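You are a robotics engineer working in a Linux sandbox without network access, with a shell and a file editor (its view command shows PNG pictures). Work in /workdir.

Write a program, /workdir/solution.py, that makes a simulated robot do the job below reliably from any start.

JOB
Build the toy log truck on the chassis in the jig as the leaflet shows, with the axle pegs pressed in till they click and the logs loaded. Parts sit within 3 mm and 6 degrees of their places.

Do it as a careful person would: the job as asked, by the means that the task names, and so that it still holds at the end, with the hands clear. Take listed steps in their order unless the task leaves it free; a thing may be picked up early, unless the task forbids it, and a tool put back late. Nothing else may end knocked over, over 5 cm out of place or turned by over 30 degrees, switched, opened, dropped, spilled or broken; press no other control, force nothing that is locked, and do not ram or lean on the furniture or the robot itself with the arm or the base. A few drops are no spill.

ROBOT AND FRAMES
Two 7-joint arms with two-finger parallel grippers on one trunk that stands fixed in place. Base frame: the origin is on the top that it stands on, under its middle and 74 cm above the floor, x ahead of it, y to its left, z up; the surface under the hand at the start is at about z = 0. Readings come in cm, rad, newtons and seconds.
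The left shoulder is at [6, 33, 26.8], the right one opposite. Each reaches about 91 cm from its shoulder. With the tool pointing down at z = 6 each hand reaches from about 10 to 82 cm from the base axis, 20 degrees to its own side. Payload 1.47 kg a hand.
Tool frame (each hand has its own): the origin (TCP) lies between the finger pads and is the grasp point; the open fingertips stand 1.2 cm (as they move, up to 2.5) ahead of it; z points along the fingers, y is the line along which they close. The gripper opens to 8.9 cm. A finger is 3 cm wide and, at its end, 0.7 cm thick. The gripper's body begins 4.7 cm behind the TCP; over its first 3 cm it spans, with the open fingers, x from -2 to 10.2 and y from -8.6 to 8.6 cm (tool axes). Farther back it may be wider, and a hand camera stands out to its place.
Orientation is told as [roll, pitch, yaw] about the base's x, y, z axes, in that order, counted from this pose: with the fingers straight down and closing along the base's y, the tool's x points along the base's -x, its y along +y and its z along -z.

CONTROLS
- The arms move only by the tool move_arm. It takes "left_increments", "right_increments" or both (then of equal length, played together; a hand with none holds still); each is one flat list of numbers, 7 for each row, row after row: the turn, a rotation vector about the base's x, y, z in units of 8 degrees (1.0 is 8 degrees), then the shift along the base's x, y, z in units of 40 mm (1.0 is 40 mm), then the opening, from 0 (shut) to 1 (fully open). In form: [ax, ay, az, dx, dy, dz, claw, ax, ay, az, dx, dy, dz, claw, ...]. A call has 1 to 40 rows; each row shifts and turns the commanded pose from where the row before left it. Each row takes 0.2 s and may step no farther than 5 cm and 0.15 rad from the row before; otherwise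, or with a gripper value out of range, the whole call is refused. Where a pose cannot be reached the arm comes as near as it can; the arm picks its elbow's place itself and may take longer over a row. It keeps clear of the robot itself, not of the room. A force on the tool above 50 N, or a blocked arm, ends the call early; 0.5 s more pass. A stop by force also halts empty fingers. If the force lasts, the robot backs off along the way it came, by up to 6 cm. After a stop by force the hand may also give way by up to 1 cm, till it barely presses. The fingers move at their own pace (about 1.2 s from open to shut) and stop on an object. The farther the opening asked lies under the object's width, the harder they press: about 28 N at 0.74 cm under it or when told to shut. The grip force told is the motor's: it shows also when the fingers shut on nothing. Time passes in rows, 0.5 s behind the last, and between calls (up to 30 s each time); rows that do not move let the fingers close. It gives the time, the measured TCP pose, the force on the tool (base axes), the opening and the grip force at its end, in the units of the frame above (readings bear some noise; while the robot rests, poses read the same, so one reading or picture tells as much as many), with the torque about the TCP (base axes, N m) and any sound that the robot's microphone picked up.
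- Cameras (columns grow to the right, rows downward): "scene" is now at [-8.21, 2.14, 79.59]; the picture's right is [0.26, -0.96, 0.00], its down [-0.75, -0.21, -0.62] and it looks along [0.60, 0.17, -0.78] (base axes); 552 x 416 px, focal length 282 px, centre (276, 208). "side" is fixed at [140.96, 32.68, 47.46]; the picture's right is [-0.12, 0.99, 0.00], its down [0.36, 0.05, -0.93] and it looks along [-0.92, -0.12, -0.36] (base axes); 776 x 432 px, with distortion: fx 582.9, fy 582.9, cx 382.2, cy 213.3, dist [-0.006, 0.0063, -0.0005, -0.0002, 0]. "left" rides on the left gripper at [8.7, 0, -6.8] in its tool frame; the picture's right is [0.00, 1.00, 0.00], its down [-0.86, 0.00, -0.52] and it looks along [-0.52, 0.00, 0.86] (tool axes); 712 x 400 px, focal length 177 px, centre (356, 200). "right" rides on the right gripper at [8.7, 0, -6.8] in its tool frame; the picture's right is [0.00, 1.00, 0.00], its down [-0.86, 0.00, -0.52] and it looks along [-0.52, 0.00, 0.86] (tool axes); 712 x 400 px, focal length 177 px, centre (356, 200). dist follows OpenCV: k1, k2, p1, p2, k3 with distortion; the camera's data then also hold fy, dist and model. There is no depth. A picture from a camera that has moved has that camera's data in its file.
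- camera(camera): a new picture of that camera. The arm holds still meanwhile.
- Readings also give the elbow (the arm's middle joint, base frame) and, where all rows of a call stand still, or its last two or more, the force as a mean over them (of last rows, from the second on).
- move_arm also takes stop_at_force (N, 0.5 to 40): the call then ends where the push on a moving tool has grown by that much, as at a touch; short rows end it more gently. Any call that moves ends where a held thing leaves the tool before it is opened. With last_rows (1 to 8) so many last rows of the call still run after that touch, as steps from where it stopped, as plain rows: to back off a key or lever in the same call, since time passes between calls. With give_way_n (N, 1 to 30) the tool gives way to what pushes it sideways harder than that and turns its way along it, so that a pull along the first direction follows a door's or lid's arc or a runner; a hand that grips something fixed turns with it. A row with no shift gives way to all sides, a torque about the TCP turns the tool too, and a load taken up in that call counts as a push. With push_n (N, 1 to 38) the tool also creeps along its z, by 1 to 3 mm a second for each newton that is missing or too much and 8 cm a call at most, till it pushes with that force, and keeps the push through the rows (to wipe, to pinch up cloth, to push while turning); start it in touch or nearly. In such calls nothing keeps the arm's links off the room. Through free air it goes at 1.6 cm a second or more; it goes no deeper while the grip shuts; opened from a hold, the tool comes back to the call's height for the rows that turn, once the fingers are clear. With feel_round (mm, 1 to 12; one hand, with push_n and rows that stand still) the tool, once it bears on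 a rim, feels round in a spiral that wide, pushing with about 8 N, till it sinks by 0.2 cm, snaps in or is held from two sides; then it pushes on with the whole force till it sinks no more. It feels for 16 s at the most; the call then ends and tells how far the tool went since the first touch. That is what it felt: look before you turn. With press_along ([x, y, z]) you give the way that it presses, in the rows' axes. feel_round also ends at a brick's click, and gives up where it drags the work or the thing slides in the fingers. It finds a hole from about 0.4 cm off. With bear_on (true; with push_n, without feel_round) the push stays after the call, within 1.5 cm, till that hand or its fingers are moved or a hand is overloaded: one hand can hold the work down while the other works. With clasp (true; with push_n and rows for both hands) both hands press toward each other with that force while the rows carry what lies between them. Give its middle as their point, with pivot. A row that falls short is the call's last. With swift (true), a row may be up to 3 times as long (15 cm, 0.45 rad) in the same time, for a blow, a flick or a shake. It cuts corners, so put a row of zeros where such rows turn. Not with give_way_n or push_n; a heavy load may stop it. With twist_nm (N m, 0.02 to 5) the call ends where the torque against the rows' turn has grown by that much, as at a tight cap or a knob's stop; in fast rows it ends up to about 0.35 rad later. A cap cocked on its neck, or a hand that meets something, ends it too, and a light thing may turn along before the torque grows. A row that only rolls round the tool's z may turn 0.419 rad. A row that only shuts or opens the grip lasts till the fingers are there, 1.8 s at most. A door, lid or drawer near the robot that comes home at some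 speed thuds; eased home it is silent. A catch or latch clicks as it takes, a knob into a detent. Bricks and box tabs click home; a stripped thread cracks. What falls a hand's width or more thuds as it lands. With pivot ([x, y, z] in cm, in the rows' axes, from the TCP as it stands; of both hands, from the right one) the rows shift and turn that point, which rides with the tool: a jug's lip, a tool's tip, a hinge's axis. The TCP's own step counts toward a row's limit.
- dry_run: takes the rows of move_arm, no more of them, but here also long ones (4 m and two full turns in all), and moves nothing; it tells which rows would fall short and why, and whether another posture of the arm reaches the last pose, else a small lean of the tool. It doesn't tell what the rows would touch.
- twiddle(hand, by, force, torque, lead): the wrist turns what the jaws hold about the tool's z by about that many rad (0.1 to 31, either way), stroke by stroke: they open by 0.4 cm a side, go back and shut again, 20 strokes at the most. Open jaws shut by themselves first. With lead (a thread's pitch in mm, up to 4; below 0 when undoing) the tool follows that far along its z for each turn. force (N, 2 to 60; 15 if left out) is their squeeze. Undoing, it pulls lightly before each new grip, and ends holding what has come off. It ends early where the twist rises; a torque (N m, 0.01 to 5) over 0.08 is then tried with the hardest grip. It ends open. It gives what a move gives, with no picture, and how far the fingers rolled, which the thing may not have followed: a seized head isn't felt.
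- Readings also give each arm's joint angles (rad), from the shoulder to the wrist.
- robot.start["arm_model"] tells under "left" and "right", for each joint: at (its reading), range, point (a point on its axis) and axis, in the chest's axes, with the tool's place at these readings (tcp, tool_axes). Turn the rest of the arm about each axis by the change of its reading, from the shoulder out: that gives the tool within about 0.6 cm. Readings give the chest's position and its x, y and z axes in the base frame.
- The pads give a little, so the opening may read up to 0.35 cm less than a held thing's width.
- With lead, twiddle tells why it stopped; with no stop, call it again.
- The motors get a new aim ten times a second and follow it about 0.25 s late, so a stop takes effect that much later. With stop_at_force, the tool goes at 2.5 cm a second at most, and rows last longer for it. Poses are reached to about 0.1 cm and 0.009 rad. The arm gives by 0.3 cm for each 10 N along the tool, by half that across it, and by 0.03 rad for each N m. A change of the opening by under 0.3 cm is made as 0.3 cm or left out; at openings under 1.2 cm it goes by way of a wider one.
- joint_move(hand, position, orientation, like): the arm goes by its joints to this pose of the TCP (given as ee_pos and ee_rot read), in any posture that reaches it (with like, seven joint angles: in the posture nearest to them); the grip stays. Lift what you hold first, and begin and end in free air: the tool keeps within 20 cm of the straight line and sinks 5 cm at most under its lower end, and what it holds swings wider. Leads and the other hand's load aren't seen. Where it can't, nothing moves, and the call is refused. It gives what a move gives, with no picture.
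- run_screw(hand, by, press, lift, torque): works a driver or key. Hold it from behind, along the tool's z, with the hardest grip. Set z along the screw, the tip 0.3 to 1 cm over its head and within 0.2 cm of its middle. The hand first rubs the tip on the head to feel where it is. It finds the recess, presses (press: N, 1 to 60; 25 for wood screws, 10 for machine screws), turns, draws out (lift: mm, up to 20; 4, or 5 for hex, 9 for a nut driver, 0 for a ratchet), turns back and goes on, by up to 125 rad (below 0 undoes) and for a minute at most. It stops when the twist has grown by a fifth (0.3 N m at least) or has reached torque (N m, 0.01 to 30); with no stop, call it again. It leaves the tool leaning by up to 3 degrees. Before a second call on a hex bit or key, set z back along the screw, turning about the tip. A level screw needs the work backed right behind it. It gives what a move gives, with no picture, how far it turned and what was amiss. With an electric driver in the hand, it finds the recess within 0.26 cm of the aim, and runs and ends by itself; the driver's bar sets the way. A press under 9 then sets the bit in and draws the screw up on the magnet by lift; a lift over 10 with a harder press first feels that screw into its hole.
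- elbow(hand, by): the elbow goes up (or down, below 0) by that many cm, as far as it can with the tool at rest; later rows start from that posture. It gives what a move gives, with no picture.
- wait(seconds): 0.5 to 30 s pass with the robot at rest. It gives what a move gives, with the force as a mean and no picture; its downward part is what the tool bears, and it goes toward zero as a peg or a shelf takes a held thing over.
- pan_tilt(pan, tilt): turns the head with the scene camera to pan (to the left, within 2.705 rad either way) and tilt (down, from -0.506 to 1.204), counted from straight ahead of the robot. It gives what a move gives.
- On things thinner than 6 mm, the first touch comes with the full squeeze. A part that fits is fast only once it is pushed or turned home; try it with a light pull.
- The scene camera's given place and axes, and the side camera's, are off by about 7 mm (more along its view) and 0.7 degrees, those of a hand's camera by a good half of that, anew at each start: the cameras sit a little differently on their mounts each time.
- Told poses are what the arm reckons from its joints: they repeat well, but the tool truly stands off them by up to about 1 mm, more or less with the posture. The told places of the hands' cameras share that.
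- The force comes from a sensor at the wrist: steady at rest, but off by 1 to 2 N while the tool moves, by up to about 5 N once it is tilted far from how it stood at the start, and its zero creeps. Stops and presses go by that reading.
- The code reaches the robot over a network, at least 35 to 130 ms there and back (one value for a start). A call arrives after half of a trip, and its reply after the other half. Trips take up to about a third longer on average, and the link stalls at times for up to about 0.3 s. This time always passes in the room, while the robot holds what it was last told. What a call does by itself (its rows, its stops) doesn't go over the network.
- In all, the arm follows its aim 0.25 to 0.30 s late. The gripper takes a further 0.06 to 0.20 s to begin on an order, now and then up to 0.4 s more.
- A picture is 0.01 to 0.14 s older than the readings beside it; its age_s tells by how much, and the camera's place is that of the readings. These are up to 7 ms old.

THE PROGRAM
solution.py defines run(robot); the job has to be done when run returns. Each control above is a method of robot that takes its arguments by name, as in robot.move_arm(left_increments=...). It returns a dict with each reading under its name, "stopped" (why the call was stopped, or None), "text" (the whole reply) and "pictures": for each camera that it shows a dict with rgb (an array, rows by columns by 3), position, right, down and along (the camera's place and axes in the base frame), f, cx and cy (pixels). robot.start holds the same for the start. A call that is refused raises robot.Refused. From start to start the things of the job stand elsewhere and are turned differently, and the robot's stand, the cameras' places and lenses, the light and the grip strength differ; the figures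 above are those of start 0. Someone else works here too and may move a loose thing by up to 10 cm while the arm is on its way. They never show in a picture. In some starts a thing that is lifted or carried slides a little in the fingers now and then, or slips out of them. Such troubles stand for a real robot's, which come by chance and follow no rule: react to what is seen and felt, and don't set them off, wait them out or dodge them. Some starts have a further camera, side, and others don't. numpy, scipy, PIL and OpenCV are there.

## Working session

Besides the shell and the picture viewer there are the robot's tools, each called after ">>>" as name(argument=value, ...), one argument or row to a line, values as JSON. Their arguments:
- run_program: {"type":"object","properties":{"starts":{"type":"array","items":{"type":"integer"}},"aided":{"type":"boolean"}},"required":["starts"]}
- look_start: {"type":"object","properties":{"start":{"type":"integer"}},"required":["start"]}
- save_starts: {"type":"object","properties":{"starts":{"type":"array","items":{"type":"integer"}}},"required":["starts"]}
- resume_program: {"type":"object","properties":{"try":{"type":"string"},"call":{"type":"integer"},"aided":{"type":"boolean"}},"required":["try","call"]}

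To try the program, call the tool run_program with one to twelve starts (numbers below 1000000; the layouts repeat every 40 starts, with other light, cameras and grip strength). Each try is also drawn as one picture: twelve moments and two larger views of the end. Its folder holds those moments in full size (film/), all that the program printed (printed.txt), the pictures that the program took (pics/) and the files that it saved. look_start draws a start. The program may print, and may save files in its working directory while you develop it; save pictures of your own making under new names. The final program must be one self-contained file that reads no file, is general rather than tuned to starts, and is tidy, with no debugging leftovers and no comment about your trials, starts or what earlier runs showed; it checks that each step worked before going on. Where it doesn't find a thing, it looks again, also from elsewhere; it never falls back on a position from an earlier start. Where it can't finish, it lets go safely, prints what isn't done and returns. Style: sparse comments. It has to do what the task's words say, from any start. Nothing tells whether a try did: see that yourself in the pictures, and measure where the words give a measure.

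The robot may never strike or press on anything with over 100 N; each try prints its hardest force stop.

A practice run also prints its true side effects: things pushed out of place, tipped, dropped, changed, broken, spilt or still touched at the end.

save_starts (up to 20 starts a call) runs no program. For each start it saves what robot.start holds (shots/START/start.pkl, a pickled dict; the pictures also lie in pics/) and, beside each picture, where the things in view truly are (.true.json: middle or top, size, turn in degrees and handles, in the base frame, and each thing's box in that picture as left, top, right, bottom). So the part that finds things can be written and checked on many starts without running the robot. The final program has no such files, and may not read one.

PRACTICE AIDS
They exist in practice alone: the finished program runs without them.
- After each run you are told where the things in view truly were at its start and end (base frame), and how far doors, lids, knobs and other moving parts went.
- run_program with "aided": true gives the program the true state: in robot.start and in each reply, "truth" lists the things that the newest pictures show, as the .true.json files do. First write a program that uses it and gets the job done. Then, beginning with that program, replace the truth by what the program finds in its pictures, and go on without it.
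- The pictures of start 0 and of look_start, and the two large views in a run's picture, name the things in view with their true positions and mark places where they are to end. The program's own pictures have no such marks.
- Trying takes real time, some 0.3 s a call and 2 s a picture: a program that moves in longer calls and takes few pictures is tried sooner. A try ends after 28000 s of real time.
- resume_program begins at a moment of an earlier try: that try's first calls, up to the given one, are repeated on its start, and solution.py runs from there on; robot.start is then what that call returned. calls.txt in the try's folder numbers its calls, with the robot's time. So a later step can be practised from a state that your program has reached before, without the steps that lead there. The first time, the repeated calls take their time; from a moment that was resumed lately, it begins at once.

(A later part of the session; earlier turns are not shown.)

```bash
cd /workdir && ls -la . dev tmp && wc -l dev/*
```

```text
.:
total 88
drwxr-xr-x  8 agent agent  4096 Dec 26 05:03 .
drwxr-xr-x 22 root  root   4096 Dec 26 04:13 ..
drwxr-xr-x  2 agent agent  4096 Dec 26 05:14 dev
-rwxr-xr-x  1 agent agent   149 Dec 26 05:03 mk.sh
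drwxr-xr-x  2 agent agent  4096 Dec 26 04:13 pics
drwxr-xr-x 11 agent agent  4096 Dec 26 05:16 runs
drwxr-xr-x 42 agent agent  4096 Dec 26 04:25 shots
-rw-r--r--  1 agent agent 46027 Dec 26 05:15 solution.py
drwxr-xr-x  3 agent agent  4096 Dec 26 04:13 start0
drwxr-xr-x  2 agent agent  4096 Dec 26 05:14 tmp

dev:
total 80
drwxr-xr-x 2 agent agent  4096 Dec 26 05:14 .
drwxr-xr-x 8 agent agent  4096 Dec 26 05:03 ..
-rw-r--r-- 1 agent agent  1530 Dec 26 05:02 a_geom.py
-rw-r--r-- 1 agent agent  5308 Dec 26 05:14 b_model.py
-rw-r--r-- 1 agent agent 10219 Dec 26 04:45 c_vision.py
-rw-r--r-- 1 agent agent  1766 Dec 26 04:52 d_find.py
-rw-r--r-- 1 agent agent  5031 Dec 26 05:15 e_arm.py
-rw-r--r-- 1 agent agent  2156 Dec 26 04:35 exp0.py
-rw-r--r-- 1 agent agent  7259 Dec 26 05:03 f_plan.py
-rw-r--r-- 1 agent agent  5806 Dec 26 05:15 g_cell.py
-rw-r--r-- 1 agent agent  5939 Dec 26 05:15 h_job.py
-rw-r--r-- 1 agent agent  2158 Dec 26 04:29 kin0.py
-rw-r--r-- 1 agent agent  3169 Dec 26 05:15 z_debug.py

tmp:
total 40752
drwxr-xr-x 2 agent agent     4096 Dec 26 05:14 .
drwxr-xr-x 8 agent agent     4096 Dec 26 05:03 ..
-rw-r--r-- 1 agent agent      784 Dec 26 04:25 a.py
-rw-r--r-- 1 agent agent      650 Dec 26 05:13 a1.py
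-rw-r--r-- 1 agent agent      590 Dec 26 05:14 a2.py
-rw-r--r-- 1 agent agent      435 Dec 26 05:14 a3.py
-rw-r--r-- 1 agent agent     1297 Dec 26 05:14 a4.py
-rw-r--r-- 1 agent agent      350 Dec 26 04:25 b.py
-rw-r--r-- 1 agent agent     1958 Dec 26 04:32 ba.py
-rw-r--r-- 1 agent agent  1355860 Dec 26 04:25 board.png
-rw-r--r-- 1 agent agent      771 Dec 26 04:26 c.py
-rw-r--r-- 1 agent agent 23073369 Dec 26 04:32 cal3.pkl
-rw-r--r-- 1 agent agent      677 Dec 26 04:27 d.py
-rw-r--r-- 1 agent agent      788 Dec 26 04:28 e.py
-rw-r--r-- 1 agent agent  1686573 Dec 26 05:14 f.png
-rw-r--r-- 1 agent agent      411 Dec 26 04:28 f.py
-rw-r--r-- 1 agent agent     3813 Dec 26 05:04 fake.py
-rw-r--r-- 1 agent agent  1812517 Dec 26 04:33 g.png
-rw-r--r-- 1 agent agent      388 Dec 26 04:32 g.py
-rw-r--r-- 1 agent agent  1371811 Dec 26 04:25 leaf.png
-rw-r--r-- 1 agent agent     1458 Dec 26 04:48 leaf.py
-rw-r--r-- 1 agent agent     1230 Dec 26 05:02 lib.py
-rw-r--r-- 1 agent agent      910 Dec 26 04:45 m1.py
-rw-r--r-- 1 agent agent     6083 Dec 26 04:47 m2.pkl
-rw-r--r-- 1 agent agent     3028 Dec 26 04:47 m2.py
-rw-r--r-- 1 agent agent     1251 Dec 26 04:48 m3.py
-rw-r--r-- 1 agent agent  5015173 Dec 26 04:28 o.png
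-rw-r--r-- 1 agent agent     1457 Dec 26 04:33 ortho.py
-rw-r--r-- 1 agent agent     2357 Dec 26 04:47 pfit.py
-rw-r--r-- 1 agent agent      458 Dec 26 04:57 q.py
-rw-r--r-- 1 agent agent     1835 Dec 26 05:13 replay.py
-rw-r--r-- 1 agent agent  3597674 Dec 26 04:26 s1.png
-rw-r--r-- 1 agent agent  3675225 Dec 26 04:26 s2.png
-rw-r--r-- 1 agent agent      661 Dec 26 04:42 show.py
-rw-r--r-- 1 agent agent     1750 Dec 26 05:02 t_plan.py
-rw-r--r-- 1 agent agent      504 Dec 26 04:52 t_rough.py
-rw-r--r-- 1 agent agent     1129 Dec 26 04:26 truth.py
   67 dev/a_geom.py
  122 dev/b_model.py
  198 dev/c_vision.py
   30 dev/d_find.py
  111 dev/e_arm.py
   34 dev/exp0.py
  157 dev/f_plan.py
  123 dev/g_cell.py
  125 dev/h_job.py
   45 dev/kin0.py
   55 dev/z_debug.py
 1067 total
```

```bash
cd /workdir && cat dev/a_geom.py dev/b_model.py
```

```text
import functools
import itertools

import cv2
import numpy as np
from scipy.optimize import least_squares
from scipy.spatial.transform import Rotation

X, Y, Z = np.eye(3)
inv = np.linalg.inv
norm = np.linalg.norm


# ---------------------------------------------------------------- poses (4 x 4, cm)

def unit(v):
    v = np.asarray(v, float)
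    return v / np.maximum(norm(v, axis=-1, keepdims=True), 1e-12)


def rot(vector):
    return Rotation.from_rotvec(vector).as_matrix()


def rotvec(matrix):
    return Rotation.from_matrix(matrix[:3, :3]).as_rotvec()


def pose(place=(0, 0, 0), turn=np.eye(3)):
    T = np.eye(4)
    T[:3, :3], T[:3, 3] = turn, place
    return T


def about(axis, degrees):
    return rot(np.radians(degrees) * np.asarray(axis, float))


def apply(T, points):
    return np.asarray(points, float) @ T[:3, :3].T + T[:3, 3]


def shifted(T, by):
    return pose(T[:3, 3] + by, T[:3, :3])


def nudged(T, step):
    return pose(T[:3, 3] + step[:3], rot(step[3:6]) @ T[:3, :3])


def offset(T, origin):
    return np.r_[T[:3, 3] - origin[:3, 3], rotvec(T[:3, :3] @ origin[:3, :3].T)]


def turn_onto(a, b):
    axis = np.cross(a, b)
    return rot(unit(axis) * np.arctan2(norm(axis), np.dot(a, b)))


def angle(a, b):
    return np.degrees(np.arccos(np.clip(np.dot(unit(a), unit(b)), -1, 1)))


def hand_axes(heading, lean=0.0):
    """Tool axes with the camera toward `heading` and the fingers leaning that way by `lean`."""
    return about(Z, heading) @ about(Y, -lean) @ np.diag([1.0, -1.0, -1.0])


# ---------------------------------------------------------------- shapes of the kit

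PAINT = {'table': (165, 168, 178), 'board': (78, 102, 130), 'jig': (112, 140, 168),
         'chassis': (205, 138, 100), 'hole': (28, 18, 14), 'wheel': (92, 66, 54),
         'peg': (222, 210, 188), 'stake': (182, 76, 56), 'log': (186, 160, 128),
         'cab': (208, 190, 160), 'finger': (30, 30, 32), 'hand': (190, 190, 195)}
PAINTS = list(PAINT)


def box(paint, xs, ys, zs):
    low, high = np.sort([xs, ys, zs], axis=1).T
    return [(False, pose((low + high) / 2), (high - low) / 2, PAINTS.index(paint))]


def turned(paint, outline, at=np.eye(4)):
    """A turned part along z; the outline is a list of (height, radius)."""
    return [(True, at @ pose(Z * (z0 + z1) / 2), np.array([r0, r1, (z1 - z0) / 2]), PAINTS.index(paint))
            for (z0, r0), (z1, r1) in zip(outline, outline[1:]) if z1 > z0]


def spot(paint, radius, place, facing):
    return turned(paint, [(-0.01, radius), (0.01, radius)], along(place, facing))


def along(place, axis):
    axis = unit(axis)
    return pose(place, turn_onto(Z, axis) if axis[2] > -0.999 else about(X, 180))


def placed(shape, T):
    return [(round_, T @ own, size, paint) for round_, own, size, paint in shape]


def cradle(x, y):
    shape = []
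    for s in SIDES:
        shape += box('jig', (x + s * 1.4, x + s * 2.15), (y - 0.7, y + 0.7), (BOARD, 1.82))
        shape += box('jig', (x - 1.2, x + 1.2), (y + s * 0.75, y + s * 1.2), (BOARD, 1.87))
    return shape


def chassis():
    shape = box('chassis', (-10.5, 10.5), (-3.8, 3.8), (3.0, DECK))
    shape += box('chassis', (-10.0, 0.0), (-0.14, 0.14), (DECK, DECK + 0.68))
    for x in (4.2, 8.2):
        shape += turned('peg', [(DECK, 0.33), (6.38, 0.33), (6.55, 0.18)], pose((x, 0, 0)))
    for x, s in itertools.product((-9, -1), SIDES):
        shape += spot('hole', 0.395, (x, 3 * s, DECK), Z)
    return shape


def landmarks():
    shape = chassis() + box('board', (-19.5, 14.47), (-34.97, 34.97), (0, BOARD))
    return shape + box('jig', (-7.0, 1.5), (-32.48, -23.98), (BOARD, 2.7))


def fittings():
    shape = []
    for s in SIDES:
        shape += box('jig', (-3.2, 3.2), (3.82 * s, 4.36 * s), (BOARD, 3.55))
        shape += box('jig', (10.52 * s, 11.4 * s), (-2.0, 2.0), (BOARD, 3.55))
        for x in (6.5, 11.5):
            shape += box('jig', (x - 0.85, x + 0.85), (15.8 * s, 18.6 * s), (BOARD, 3.18))
        for x, y in ((AXLES[0], 4.6), (AXLES[1], 4.6), (-8, 18), (0, 18)):
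            shape += cradle(x, y * s)
    return shape


def cab_shape():
    shape = box('cab', (-3.9, 3.9), (-2.5, 2.5), (0, 2.6)) + box('cab', (-3.9, 0.3), (-2.5, 2.5), (2.6, 5.8))
    for s in SIDES:
        shape += spot('hole', 1.09, (-1.8, 2.5 * s, 4.0), Y) + spot('stake', 0.52, (3.9, 1.4 * s, 1.5), X)
    return shape


# The jig's frame: origin on the bench under the chassis's middle, x toward the cab's end.
BOARD, DECK, AXLE = 1.4, 5.2, 3.9
SIDES, AXLES = (-1, 1), (-6.2, 6.6)
LANDMARKS, FITTINGS = landmarks(), fittings()
JIG = LANDMARKS + FITTINGS

# Round parts have their axis along z; a peg's and a stake's origin is at its shoulder.
SHAPES = {
    'wheel': turned('wheel', [(-0.7, 2.29), (-0.5, 2.49), (0.5, 2.49), (0.7, 2.29)])
    + spot('hole', 0.37, 0.7 * Z, Z) + spot('hole', 0.37, -0.7 * Z, Z),
    'peg': turned('peg', [(-3.4, 0.18), (-3.23, 0.335), (0, 0.335), (0, 0.73), (0.87, 0.73), (1.1, 0.5)]),
    'stake': turned('stake', [(-1.1, 0.18), (-0.93, 0.335), (0, 0.335), (0, 0.59), (4.03, 0.59), (4.3, 0.4)]),
    'log': turned('log', [(-5.7, 0.97), (-5.57, 1.09), (5.57, 1.09), (5.7, 0.97)]),
    'cab': cab_shape()}
HOLDERS = {
    'wheel': [along((x, 18 * s, AXLE), s * Y) for s in SIDES for x in (-8, 0)],
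    'peg': [along((x, 19 * s, 3.21), s * Y) for s in SIDES for x in (6.5, 11.5)],
    'stake': [pose((x, y, 2.7)) for y in (-25.5, -31) for x in (0, -5.5)],
    'log': [along((x, y, 2.5), X) for x, y in ((-6.95, 25.4), (-6.95, 30.9), (7.52, 28.4))]}
STEPS = ([('wheel', along((x, 4.6 * s, AXLE), s * Y)) for s in SIDES for x in AXLES]
         + [('peg', along((x, 5.35 * s, AXLE), s * Y)) for s in SIDES[::-1] for x in AXLES]
         + [('cab', pose((6.2, 0, DECK)))]
         + [('stake', pose((x, 3 * s, DECK))) for s in SIDES[::-1] for x in (-1, -9)]
         + [('log', along((-5, y, z), X)) for y, z in ((-1.27, 6.3), (1.27, 6.3), (0, 8.1))])


def finger_reach(width):
    """How far the fingertips stand ahead of the TCP at this opening."""
    return np.sqrt(5.5 ** 2 - (width / 2 - 0.9) ** 2) - 3.0


def gripper(width):
    tip = finger_reach(width)
    shape = box('hand', (-2.0, 2.0), (-4.5, 4.5), (-7.7, -4.7))
    for s in SIDES:
        for wide, inner, outer, back, front in ((1.5, 0, 0.7, 4.2, 0), (1.5, 0.7, 1.3, 4.2, 2.0),
                                                (1.7, 0.3, 2.0, 5.5, 3.7), (1.7, 1.0, 3.4, 7.0, 5.2),
                                                (1.7, 2.0, 4.2, 10.5, 6.6)):
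            shape += box('finger', (-wide, wide), s * (width / 2 + np.array([inner, outer])),
                         (tip - back, tip - front))
    return shape


WRIST = (box('hand', (-3.8, 3.8), (-5.2, 5.2), (-15, -7.7)) + box('hand', (-4.5, 4.5), (-4.5, 4.5), (-29, -15))
         + box('hand', (6.0, 10.2), (-2.3, 2.3), (-10, -5.2)))
```

```bash
cd /workdir && cat dev/c_vision.py dev/d_find.py
```

```text
# ---------------------------------------------------------------- seeing

def tone(rgb):
    """Log colour in which light and shade count for less than hue."""
    r, g, b = np.moveaxis(np.log(np.maximum(rgb, 0) + 10.0), -1, 0)
    return np.stack([(r + g + b) / 4, r - b, 1.5 * (g - (r + b) / 2)], -1)


class View:
    def __init__(self, picture, mount=np.eye(4)):
        axes = np.column_stack([picture['right'], picture['down'], picture['along']])
        self.told = pose(picture['position'], Rotation.from_matrix(axes).as_matrix())
        self.eye = self.told @ mount
        self.rgb = np.ascontiguousarray(picture['rgb'], np.float32)
        self.f = np.array([picture['f'], picture.get('fy', picture['f'])], float)
        self.centre = np.array([picture['cx'], picture['cy']], float) - 0.5
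        self.size = np.array(self.rgb.shape[1::-1])

    def project(self, points):
        local = (points - self.eye[:3, 3]) @ self.eye[:3, :3]
        depth = local[..., 2]
        return local[..., :2] / np.maximum(depth, 0.1)[..., None] * self.f + self.centre, depth

    def rays(self, pixels):
        flat = (pixels - self.centre) / self.f
        return np.concatenate([flat, np.ones_like(flat[..., :1])], -1) @ self.eye[:3, :3].T

    def shows(self, pixels, depth, margin=2):
        return (depth > 1) & (pixels > margin).all(-1) & (pixels < self.size - 1 - margin).all(-1)

    def sample(self, pixels, image=None):
        pixels = pixels.astype(np.float32)
        return cv2.remap(self.rgb if image is None else image, pixels[..., 0], pixels[..., 1],
                         cv2.INTER_LINEAR, borderMode=cv2.BORDER_REPLICATE)


def hit_box(o, d, size):
    d = np.where(np.abs(d) < 1e-9, 1e-9, d)
    near, far = -o / d - size / np.abs(d), -o / d + size / np.abs(d)
    t = near.max(1)
    return np.where((t < far.min(1)) & (t > 0), t, np.inf), -np.eye(3)[near.argmax(1)] * np.sign(d)


def hit_cone(o, d, size):
    r0, r1, half = size
    slope = (r1 - r0) / (2 * half)
    r = (r0 + r1) / 2 + slope * o[2]
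    a = d[:, 0] ** 2 + d[:, 1] ** 2 - (slope * d[:, 2]) ** 2
    b = d[:, :2] @ o[:2] - r * slope * d[:, 2]
    root = b * b - a * (o[:2] @ o[:2] - r * r)
    t = (-b - np.sqrt(np.abs(root))) / np.where(np.abs(a) < 1e-12, 1e-12, a)
    p = o + t[:, None] * d
    t = np.where((root > 0) & (np.abs(p[:, 2]) <= half) & (t > 0), t, np.inf)
    normal = unit(np.column_stack([unit(p[:, :2]), np.full(len(p), -slope)]))
    if abs(o[2]) > half:
        end = np.sign(o[2])
        cap = (end * half - o[2]) / np.where(np.abs(d[:, 2]) < 1e-9, 1e-9, d[:, 2])
        on = (cap > 0) & (norm(o[:2] + cap[:, None] * d[:, :2], axis=1) <= (r1 if end > 0 else r0))
        t[on], normal[on] = cap[on], end * Z
    return t, normal


def cast(solids, origin, rays):
    """Depth, paint and surface normal of the first thing that each ray meets."""
    depth = np.where(rays[:, 2] < -1e-3, -origin[2] / np.minimum(rays[:, 2], -1e-3), 1e4)
    paint, normal = np.zeros(len(rays), int), np.tile(Z, (len(rays), 1))
    ways = unit(rays)
    for round_, T, size, own in solids:
        to = T[:3, 3] - origin
        near = np.flatnonzero(to @ to - (ways @ to) ** 2 < size @ size)
        if len(near):
            t, n = (hit_cone if round_ else hit_box)(-to @ T[:3, :3], rays[near] @ T[:3, :3], size)
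            first = t < depth[near]
            near = near[first]
            depth[near], paint[near], normal[near] = t[first], own, n[first] @ T[:3, :3].T
    return depth, paint, normal


def looks(paint, normal):
    return np.array(list(PAINT.values()), float)[paint] * (0.68 + 0.32 * normal[:, 2:])


def outlines(solids, view, spacing):
    """Points and tangents along the edges and silhouettes of some solids."""
    points, tangents = [], []
    for round_, T, size, _ in solids:
        eye = (view.eye[:3, 3] - T[:3, 3]) @ T[:3, :3]
        step = spacing * max(norm(eye), 8.0) / view.f[0]
        lines, own, ways = [], [], []
        if round_:
            r0, r1, half = size
            for r, z in ((r0, -half), (r1, half))[int(half < 0.02):]:
                a = np.linspace(0, 2 * np.pi, max(10, int(2 * np.pi * r / step)), endpoint=False)
                own.append(np.column_stack([r * np.cos(a), r * np.sin(a), np.full(len(a), z)]))
                ways.append(np.column_stack([-np.sin(a), np.cos(a), 0 * a]))
            ratio = ((r0 + r1) / 2 + (r1 - r0) / (2 * half) * eye[2]) / max(norm(eye[:2]), 1e-6)
            if abs(ratio) < 1 and half > 0.02:
                for a in np.arctan2(eye[1], eye[0]) + np.arccos(ratio) * np.array(SIDES):
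                    out = np.array([np.cos(a), np.sin(a), 0])
                    lines.append((r0 * out - half * Z, r1 * out + half * Z))
        else:
            for k, a, b in itertools.product(range(3), SIDES, SIDES):
                corner = np.roll([1.0, a, b], k) * size
                if (eye * np.sign(corner) > size)[np.arange(3) != k].any():
                    lines.append((corner - 2 * size[k] * np.eye(3)[k], corner))
        for a, b in lines:
            n = max(1, int(norm(b - a) / step))
            own.append(a + np.outer((np.arange(n) + 0.5) / n, b - a))
            ways.append(np.tile(unit(b - a), (n, 1)))
        if own:
            points.append(apply(T, np.vstack(own)))
            tangents.append(np.vstack(ways) @ T[:3, :3].T)
    return np.vstack(points), np.vstack(tangents)


class Edges:
    """The edges of `solids` that a view should show, and where its picture has them."""

    def __init__(self, view, solids, others, reach, spacing=2.5, on_fingers=False):
        points, tangents = outlines(solids, view, spacing)
        pixels, depth = view.project(points)
        way = view.project(points + 0.01 * tangents)[0] - pixels
        keep = view.shows(pixels, depth) & (norm(way, axis=1) * depth > 0.002 * view.f[0])
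        points, pixels, depth = points[keep], pixels[keep], depth[keep]
        across = unit(way[keep])[:, ::-1] * (1, -1)
        rays = view.rays(np.vstack([pixels + s * across for s in (-1.3, 1.3, -0.1, 0.1, -3.0, 3.0)]))
        far, paint, normal = (a.reshape(6, len(points), *a.shape[1:])
                              for a in cast(solids + others, view.eye[:3, 3], rays))
        near, wide, close = (tone(looks(paint[k + 1], normal[k + 1])) - tone(looks(paint[k], normal[k]))
                             for k in (0, 4, 2))
        keep = (norm(near, axis=1) > 0.13) & (far[2:4].min(0) > depth - 0.15)
        keep &= ((unit(near) * unit(close)).sum(1) > 0.7) & (norm(close, axis=1) > 0.5 * norm(near, axis=1))
        if not on_fingers:
            keep &= (paint < PAINTS.index('finger')).all(0)
        self.view, self.points, self.pixels, self.across = view, points[keep], pixels[keep], across[keep]
        self.shift = self.weight = np.zeros(0)
        if keep.any():
            self.search(near[keep], reach)
            self.weight *= np.where((unit(near) * unit(wide)).sum(1)[keep] > 0.7, 1.0, 0.4)

    def search(self, contrast, reach):
        steps = np.arange(-2 * reach - 6, 2 * reach + 7) / 2
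        line = self.pixels[:, None] + steps[:, None] * self.across[:, None]
        side = self.across[:, None, ::-1] * (0.8, -0.8)
        colour = sum(self.view.sample(line + s * side) for s in (-1, 0, 1)) / 3
        tones = tone(colour)
        rise = tones[:, 4:] - tones[:, :-4]
        match = (rise * unit(contrast)[:, None]).sum(-1)
        match *= np.clip(match / (norm(rise, axis=-1) + 1e-6), 0, 1)
        match = (match / norm(contrast, axis=1)[:, None])[:, 4:-4]
        score = np.tanh(match) * np.exp(-0.5 * (steps[6:-6] / (0.9 * reach + 0.5)) ** 2)
        rows, best = np.arange(len(score))[:, None], score.argmax(1)[:, None]
        self.weight = np.clip((match[rows, best][:, 0] - 0.15) / 0.35, 0, 1)
        at = best + 6
        for _ in range(2):
            part = colour[rows, at + np.arange(-4, 5)]
            slope = (np.diff(part, axis=1) * unit(part[:, -2] - part[:, 1])[:, None]).sum(-1)
            slope = np.maximum(slope - 0.3 * slope.max(1, keepdims=True), 0) + 1e-6
            middle = at[:, 0] + slope @ (np.arange(8) - 3.5) / slope.sum(1)
            at = np.clip(np.round(middle).astype(int), 4, len(steps) - 5)[:, None]
        self.shift = steps[0] + middle / 2

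    def terms(self, motion, centre):
        """Residuals (px) after moving the points by `motion`, and their slopes by shift and turn."""
        points = apply(motion, self.points)
        pixels, depth = self.view.project(points)
        residual = self.shift - ((pixels - self.pixels) * self.across).sum(1)
        pull = np.column_stack([self.across * self.view.f, -((pixels - self.view.centre) * self.across).sum(1)])
        pull = pull / np.maximum(depth, 0.1)[:, None] @ self.view.eye[:3, :3].T
        return residual, np.hstack([pull, np.cross(points - centre, pull)])


def belief(shift, turn, axes=np.eye(3)):
    """Information matrix for spreads of shift (cm) and turn (degrees) along some axes."""
    spread = np.r_[np.ones(3) * shift, np.radians(np.ones(3) * turn)]
    both = np.kron(np.eye(2), axes[:3, :3])
    return both @ np.diag(spread ** -2.0) @ both.T


def fit(shape, T, scenes, prior, reaches=(4, 2, 1.5), spacing=2.5, held=False, guess=None):
    """Pose of a shape in (view, other solids) pairs, and the share of its edges found there."""
    expected, T = T, T if guess is None else guess
    support = 0.0
    for reach in reaches:
        start = T
        found = [Edges(view, placed(shape, T), others, reach, spacing, held) for view, others in scenes]
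        weight = np.concatenate([e.weight for e in found])
        if len(weight) < 6:
            return T, 0.0
        for scale in np.geomspace(reach, max(0.4, reach / 4), 5):
            residual, slopes = map(np.concatenate, zip(*[e.terms(T @ inv(start), T[:3, 3]) for e in found]))
            w = weight / (1 + (residual / scale) ** 2) ** 2 * 1.5 / max(1.0, scale) ** 2
            T = nudged(T, np.linalg.solve(slopes.T * w @ slopes + prior,
                                          slopes.T @ (w * residual) - prior @ offset(T, expected)))
        support = np.mean(np.minimum(1, 2.5 * weight) * np.exp(-(residual / 1.2) ** 4))
    return T, support


def rough_jig(views):
    """The jig's pose in the base frame to a centimetre or two, from the colours on the bench."""
    xs, ys = np.meshgrid(np.arange(-30.0, 140), np.arange(-100.0, 110), indexing='ij')
    total, count = np.zeros(xs.shape), np.zeros(xs.shape)
    for view in views:
        pixels, depth = view.project(np.dstack([xs, ys, np.full(xs.shape, 3.0)]))
        colour = view.sample(pixels, cv2.GaussianBlur(view.rgb, None, 0.8))
        seen = view.shows(pixels, depth) & (colour.max(-1) > 45)
        warmth = tone(colour)[..., 1]
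        total += np.clip(warmth - np.median(warmth[seen]), -0.6, 0.6) * seen
        count += seen
    bench = (total / np.maximum(count, 1)).astype(np.float32)
    plan = np.zeros((91, 91, 2), np.float32)
    for (x0, x1), (y0, y1), warmth in (((-23, 17), (-38, 38), 0), ((-19, 14), (-35, 35), -0.35),
                                       ((-10, 10), (-4, 4), 0.7), ((-12, -2), (25, 31), 0.1),
                                       ((2, 13), (27, 29), 0.2)):
        plan[45 + x0:46 + x1, 45 + y0:46 + y1] = warmth, 1
    best = (-1.0, None)
    for yaw in range(0, 360, 3):
        warmth, mask = cv2.split(cv2.warpAffine(plan, cv2.getRotationMatrix2D((45, 45), yaw, 1), (91, 91)))
        warmth = warmth - mask * warmth.sum() / mask.sum()
        mean, square, match = (cv2.matchTemplate(a, b, cv2.TM_CCORR)
                               for a, b in ((bench, mask), (bench ** 2, mask), (bench, warmth)))
        match /= np.sqrt(np.maximum(square - mean ** 2 / mask.sum(), 0.005 * mask.sum())) * norm(warmth)
        i, j = np.unravel_index(match.argmax(), match.shape)
        if match[i, j] > best[0]:
            best = match[i, j], pose((xs[i + 45, 0], ys[0, j + 45], 0), about(Z, yaw))
    return best
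```

```bash
cd /workdir && cat dev/e_arm.py dev/f_plan.py
```

```text
# ---------------------------------------------------------------- the arm

DOWN = np.diag([-1.0, 1.0, -1.0])
FULL_WIDTH = 8.88


class Setback(Exception):
    """A step went wrong in a way that a new attempt may mend."""


class Arm:
    """One arm. Its poses are given in `frame`, which is the jig's once that is known."""

    def __init__(self, robot, hand):
        start, model = robot.start, robot.start['arm_model'][hand]
        joints = np.array(model['point'])
        wrist = np.array(model['tool_axes']) @ (model['tcp'] - joints[5])
        self.robot, self.hand, self.frame = robot, hand, np.eye(4)
        self.shoulder = start['chest position'] + joints[1] @ np.array(start['chest axes'])
        self.span = norm(joints[3] - joints[1]) + norm(joints[5] - joints[3])
        self.crank, self.length = norm(wrist[:2]), wrist[2]
        self.read(start)
        self.aim, self.opening = self.told, FULL_WIDTH
        self.camera = inv(self.told) @ View(start['pictures'][hand]).told

    def read(self, reply):
        def own(name):
            return reply[f'{self.hand}_{name}']
        self.told = pose(own('ee_pos'), Rotation.from_euler('xyz', own('ee_rot')).as_matrix() @ DOWN)
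        self.force = np.array(own('force')) @ self.frame[:3, :3]
        self.width, self.squeeze = own('width'), own('grasp_force')
        self.stopped, self.text = reply['stopped'], reply['text']
        if self.stopped:
            self.aim = self.told

    @property
    def pose(self):
        return inv(self.frame) @ self.told

    @property
    def target(self):
        return inv(self.frame) @ self.aim

    def posture(self, place, axis):
        """How far the arm is stretched for a TCP place and tool axis, and the tool's x at no wrist twist."""
        to = place - self.length * axis - apply(inv(self.frame), self.shoulder)
        ahead = (to * axis).sum(-1)
        aside = np.sqrt(np.maximum((to * to).sum(-1) - ahead ** 2, 0)) - self.crank
        level = to * (1, 1, 0)
        return np.hypot(ahead, aside) / self.span, unit(level - axis * (level * axis).sum(-1, keepdims=True))

    def strain(self, T):
        stretch, straight = self.posture(T[..., :3, 3], T[..., :3, 2])
        return stretch, np.arctan2(-(straight * T[..., :3, 1]).sum(-1), (straight * T[..., :3, 0]).sum(-1))

    def between(self, a, b):
        """Poses from a to b along which the wrist keeps off its end stops."""
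        first, last = self.strain(a)[1], self.strain(b)[1]
        turn = abs(last - first) + np.radians(angle(a[:3, 2], b[:3, 2]))
        count = int(max(norm(b[:3, 3] - a[:3, 3]) / 3.8, turn / 0.13)) + 1
        path = []
        for s in np.arange(1, count + 1) / count:
            place, axis = a[:3, 3] + s * (b - a)[:3, 3], unit(a[:3, 2] + s * (b - a)[:3, 2])
            x = rot(axis * (first + s * (last - first))) @ self.posture(place, axis)[1]
            path.append(pose(place, np.column_stack([x, np.cross(axis, x), axis])))
        return path

    def rows(self, path, pace):
        rows, here = [], self.aim
        for T in path:
            step = offset(self.frame @ T, here)
            count = int(max(norm(step[:3]) / pace, norm(step[3:]) / min(0.145, pace / 8))) + 1
            rows += [[*step[3:] / count / np.radians(8), *step[:3] / count / 4, self.opening / FULL_WIDTH]] * count
            here = self.frame @ T
        return np.array(rows), here

    def play(self, rows, **options):
        for first in range(0, len(rows), 40):
            increments = {f'{self.hand}_increments': np.ravel(rows[first:first + 40]).tolist()}
            self.read(self.robot.move_arm(**increments, **options))
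            if self.stopped:
                return False
        return True

    def move(self, path, pace=4.0, touch=None):
        """Follows the poses; tells whether it got to the end without a stop."""
        rows, self.aim = self.rows(path, pace)
        return self.play(rows, **({'stop_at_force': touch} if touch else {}))

    def grip(self, opening):
        self.opening = float(np.clip(opening, 0, FULL_WIDTH))
        self.play(np.array([[0, 0, 0, 0, 0, 0, self.opening / FULL_WIDTH]]))

    def settle(self, T, within, turns=2):
        """Moves the aim till the measured place is that of T, within so much along each axis."""
        for _ in range(turns):
            error = offset(T, self.pose)[:3]
            if (np.abs(error) < within).all():
                break
            self.move([shifted(self.target, np.clip(0.8 * error, -0.3, 0.3))])

    def swing(self, T):
        """Goes by the joints to a pose, with the elbow up."""
        stretch, twist = self.strain(T)
        self.aim = self.frame @ T
        x, y, _ = self.aim[:3, 3] - self.shoulder
        turn = Rotation.from_matrix(self.aim[:3, :3] @ DOWN).as_euler('xyz')
        self.read(self.robot.joint_move(hand=self.hand, position=self.aim[:3, 3].tolist(), orientation=turn.tolist(),
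                                        like=[-float(np.arctan2(y, x)), 0.0, 0.0, 1.5, 0.0, 1.5, -float(twist)]))


# ---------------------------------------------------------------- planning

# Where a part may be pinched: point, closing direction, width, and how little that is liked.
PINCHES = {'wheel': [((0, 0, 0), Y, 4.98, 0)],
           'peg': [((0, 0, 0.45), Y, 1.46, 0)],
           'stake': [((0, 0, 3.1), Y, 1.18, 0), ((0, 0, 2.0), Y, 1.18, 1)],
           'log': [((0, 0, s), Y, 2.18, abs(s)) for s in (0, -1.5, 1.5)],
           'cab': [((-1.3, 0, 3.2), Y, 5.0, 0), ((-1.8, 0, 4.4), Y, 5.0, 0.5), ((1.5, 0, 1.5), Y, 5.0, 1.5),
                   ((-1.8, 0, 4.3), X, 4.2, 0.7), ((0, 0, 1.4), X, 7.8, 3)]}
ROOM_TO_TAKE, ROOM_TO_LEAVE = 1.6, 0.8


def surface(solids, spacing):
    points = []
    for round_, T, size, _ in solids:
        def spread(half):
            return np.linspace(-half, half, int(2 * half / spacing) + 2)
        if round_:
            turns = np.linspace(0, 2 * np.pi, int(7 * size[:2].max() / spacing) + 6, endpoint=False)
            own = [(r * np.cos(a), r * np.sin(a), z) for z in spread(size[2]) for a in turns
                   for r in [np.interp(z, (-size[2], size[2]), size[:2])]]
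        else:
            own = np.array(list(itertools.product(*map(spread, size))))
            own = own[(np.abs(own) > size - 1e-6).any(1)]
        points.append(apply(T, own))
    return np.vstack(points)


@functools.lru_cache(None)
def hand_points(width):
    """Groups of points on the hand, fingertips first, each with the room that it needs."""
    shape = gripper(width)
    tips = [s for s in shape if s[2][0] < 1.6]
    return [(surface(tips, 0.45), 0.08), (surface([s for s in shape if s[2][0] > 1.6], 1.1), 0.4),
            (surface(WRIST, 1.8), 1.0)]


@functools.lru_cache(None)
def part_points(kind):
    return surface(SHAPES[kind], 0.8)


class Room:
    """Solids to keep clear of."""

    def __init__(self, solids):
        self.round = np.array([s[0] for s in solids])
        self.turn, self.centre = np.array([s[1][:3, :3] for s in solids]), np.array([s[1][:3, 3] for s in solids])
        self.size = np.array([[*[size[:2].max()] * 2, size[2]] if round_ else size for round_, _, size, _ in solids])
        self.span = (np.abs(self.turn) @ self.size[..., None])[..., 0]

    def gaps(self, points, limit=2.5):
        near = ((self.centre + self.span + limit > points.min(0))
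                & (self.centre - self.span - limit < points.max(0))).all(1)
        gaps = np.minimum(points[:, 2], limit)
        for round_, turn, centre, size in zip(self.round[near], self.turn[near], self.centre[near], self.size[near]):
            x, y, z = np.abs(turn.T @ (points - centre).T)
            out = (np.hypot(x, y) - size[0], z - size[2]) if round_ else (x - size[0], y - size[1], z - size[2])
            gaps = np.minimum(gaps, np.sqrt(sum(np.maximum(o, 0) ** 2 for o in out)) + np.minimum(np.max(out, 0), 0))
        return gaps

    def spare(self, groups, path, enough=0.3):
        """The least room left over when groups of points go through some poses."""
        least = enough
        for points, need in groups:
            for T in path:
                least = min(least, self.gaps(apply(T, points), need + enough).min() - need)
                if least < 0:
                    return least
        return least


@functools.lru_cache(None)
def grips(kind):
    """Tool poses in the part's frame, with their widths and costs."""
    found = []
    pitches = range(0, 360 if kind == 'cab' else 181, 15)
    for (point, closing, width, cost), pitch, side, across, depth in itertools.product(
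            PINCHES[kind], pitches, SIDES, (0, -0.6, 0.6, -0.95, 0.95, -1.2, 1.2), (0.45, 0.75, 1.15)):
        y, z = side * closing, about(closing, pitch) @ -Z
        x = np.cross(y, z)
        G = pose(point - across * x - (finger_reach(width) - depth) * z, np.column_stack([x, y, z]))
        found.append((G, width, cost + across ** 2 + 2 * (1.15 - depth) ** 2))
    return tuple(map(np.array, zip(*found)))


def alike(kind, T):
    """Poses in which a part looks as it does at T."""
    if kind == 'cab':
        return [T]
    axis = T[:3, 2]
    x = unit(Z - axis * axis[2]) if abs(axis[2]) < 0.9 else unit(X - axis * axis[0])
    T = pose(T[:3, 3], np.column_stack([x, np.cross(axis, x), axis]))
    flips = (0, 180) if kind in ('wheel', 'log') else (0,)
    return [T @ pose(turn=about(X, flip) @ about(Z, roll)) for flip in flips for roll in range(0, 360, 15)]


def way_out(tool):
    """Upward, between the planes of the finger pads."""
    return unit(Z - tool[:3, 1] * tool[2, 1])


def awkwardness(arm, tools):
    stretch, twist = arm.strain(tools)
    lean, roll = np.degrees(np.arccos(np.clip(-tools[..., 2, 2], -1, 1))), np.degrees(np.arcsin(np.abs(tools[..., 2, 1]).clip(0, 1)))
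    cost = (lean / 30) ** 2 + (roll / 25) ** 2 + (twist / 2.0) ** 2 + (np.maximum(stretch - 0.9, 0) / 0.04) ** 2
    return np.where((lean < 68) & (roll < 40) & (np.abs(twist) < 2.6) & (stretch < 0.985), cost, np.inf)


class Station:
    """The tool poses that the grips lead to at the poses where a part is taken or left."""

    def __init__(self, arm, kind, options, held, widths, solids, room):
        poses = [(S, cost) for T, cost in options for S in alike(kind, T)]
        self.kind, self.widths, self.room = kind, widths, room
        self.poses = np.array([S for S, _ in poses])
        self.tools = self.poses[None] @ held[:, None]
        self.cost = awkwardness(arm, self.tools) + [cost for _, cost in poses]
        self.checked = np.zeros(self.cost.shape, bool)
        self.others = Room(solids)
        g, k = np.nonzero(np.isfinite(self.cost))
        for x, side in itertools.product((-1.5, 1.5), SIDES):
            corner = np.column_stack([np.full(len(g), x), side * (widths[g] / 2 + 0.7), finger_reach(widths[g]), 1 + 0 * g])
            if len(g):
                clear = self.others.gaps((self.tools[g, k] @ corner[..., None])[:, :3, 0], 0.1) > 0.08
                self.cost[g[~clear], k[~clear]] = np.inf
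                g, k = g[clear], k[clear]

    def check(self, g, k):
        tool, width = self.tools[g, k], self.widths[g]
        wide = hand_points(min(width + self.room, FULL_WIDTH))
        path = [shifted(tool, s * way_out(tool)) for s in (0, 0.8, 2, 4)]
        spare = self.others.spare(hand_points(width)[:1], path[:1])
        if spare >= 0:
            spare = min(spare, self.others.spare(wide, path))
        if spare >= 0 and Room(placed(SHAPES[self.kind], self.poses[k])).spare(wide, path[:3], 0.0) < 0:
            spare = -1
        self.checked[g, k] = True
        self.cost[g, k] += np.inf if spare < 0 else 5 * (0.3 - spare)


def cheapest(stations, costs, patience=2500):
    """The grip that is clear at all stations at the least cost, and the pose chosen at each."""
    total = costs + sum(s.cost.min(1) for s in stations)
    for _ in range(patience):
        g = total.argmin()
        if not np.isfinite(total[g]):
            break
        chosen = [s.cost[g].argmin() for s in stations]
        open_ = [(s, k) for s, k in zip(stations, chosen) if not s.checked[g, k]]
        if not open_:
            return g, chosen
        open_[-1][0].check(g, open_[-1][1])
        total[g] = costs[g] + sum(s.cost[g].min() for s in stations)
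    return None
```

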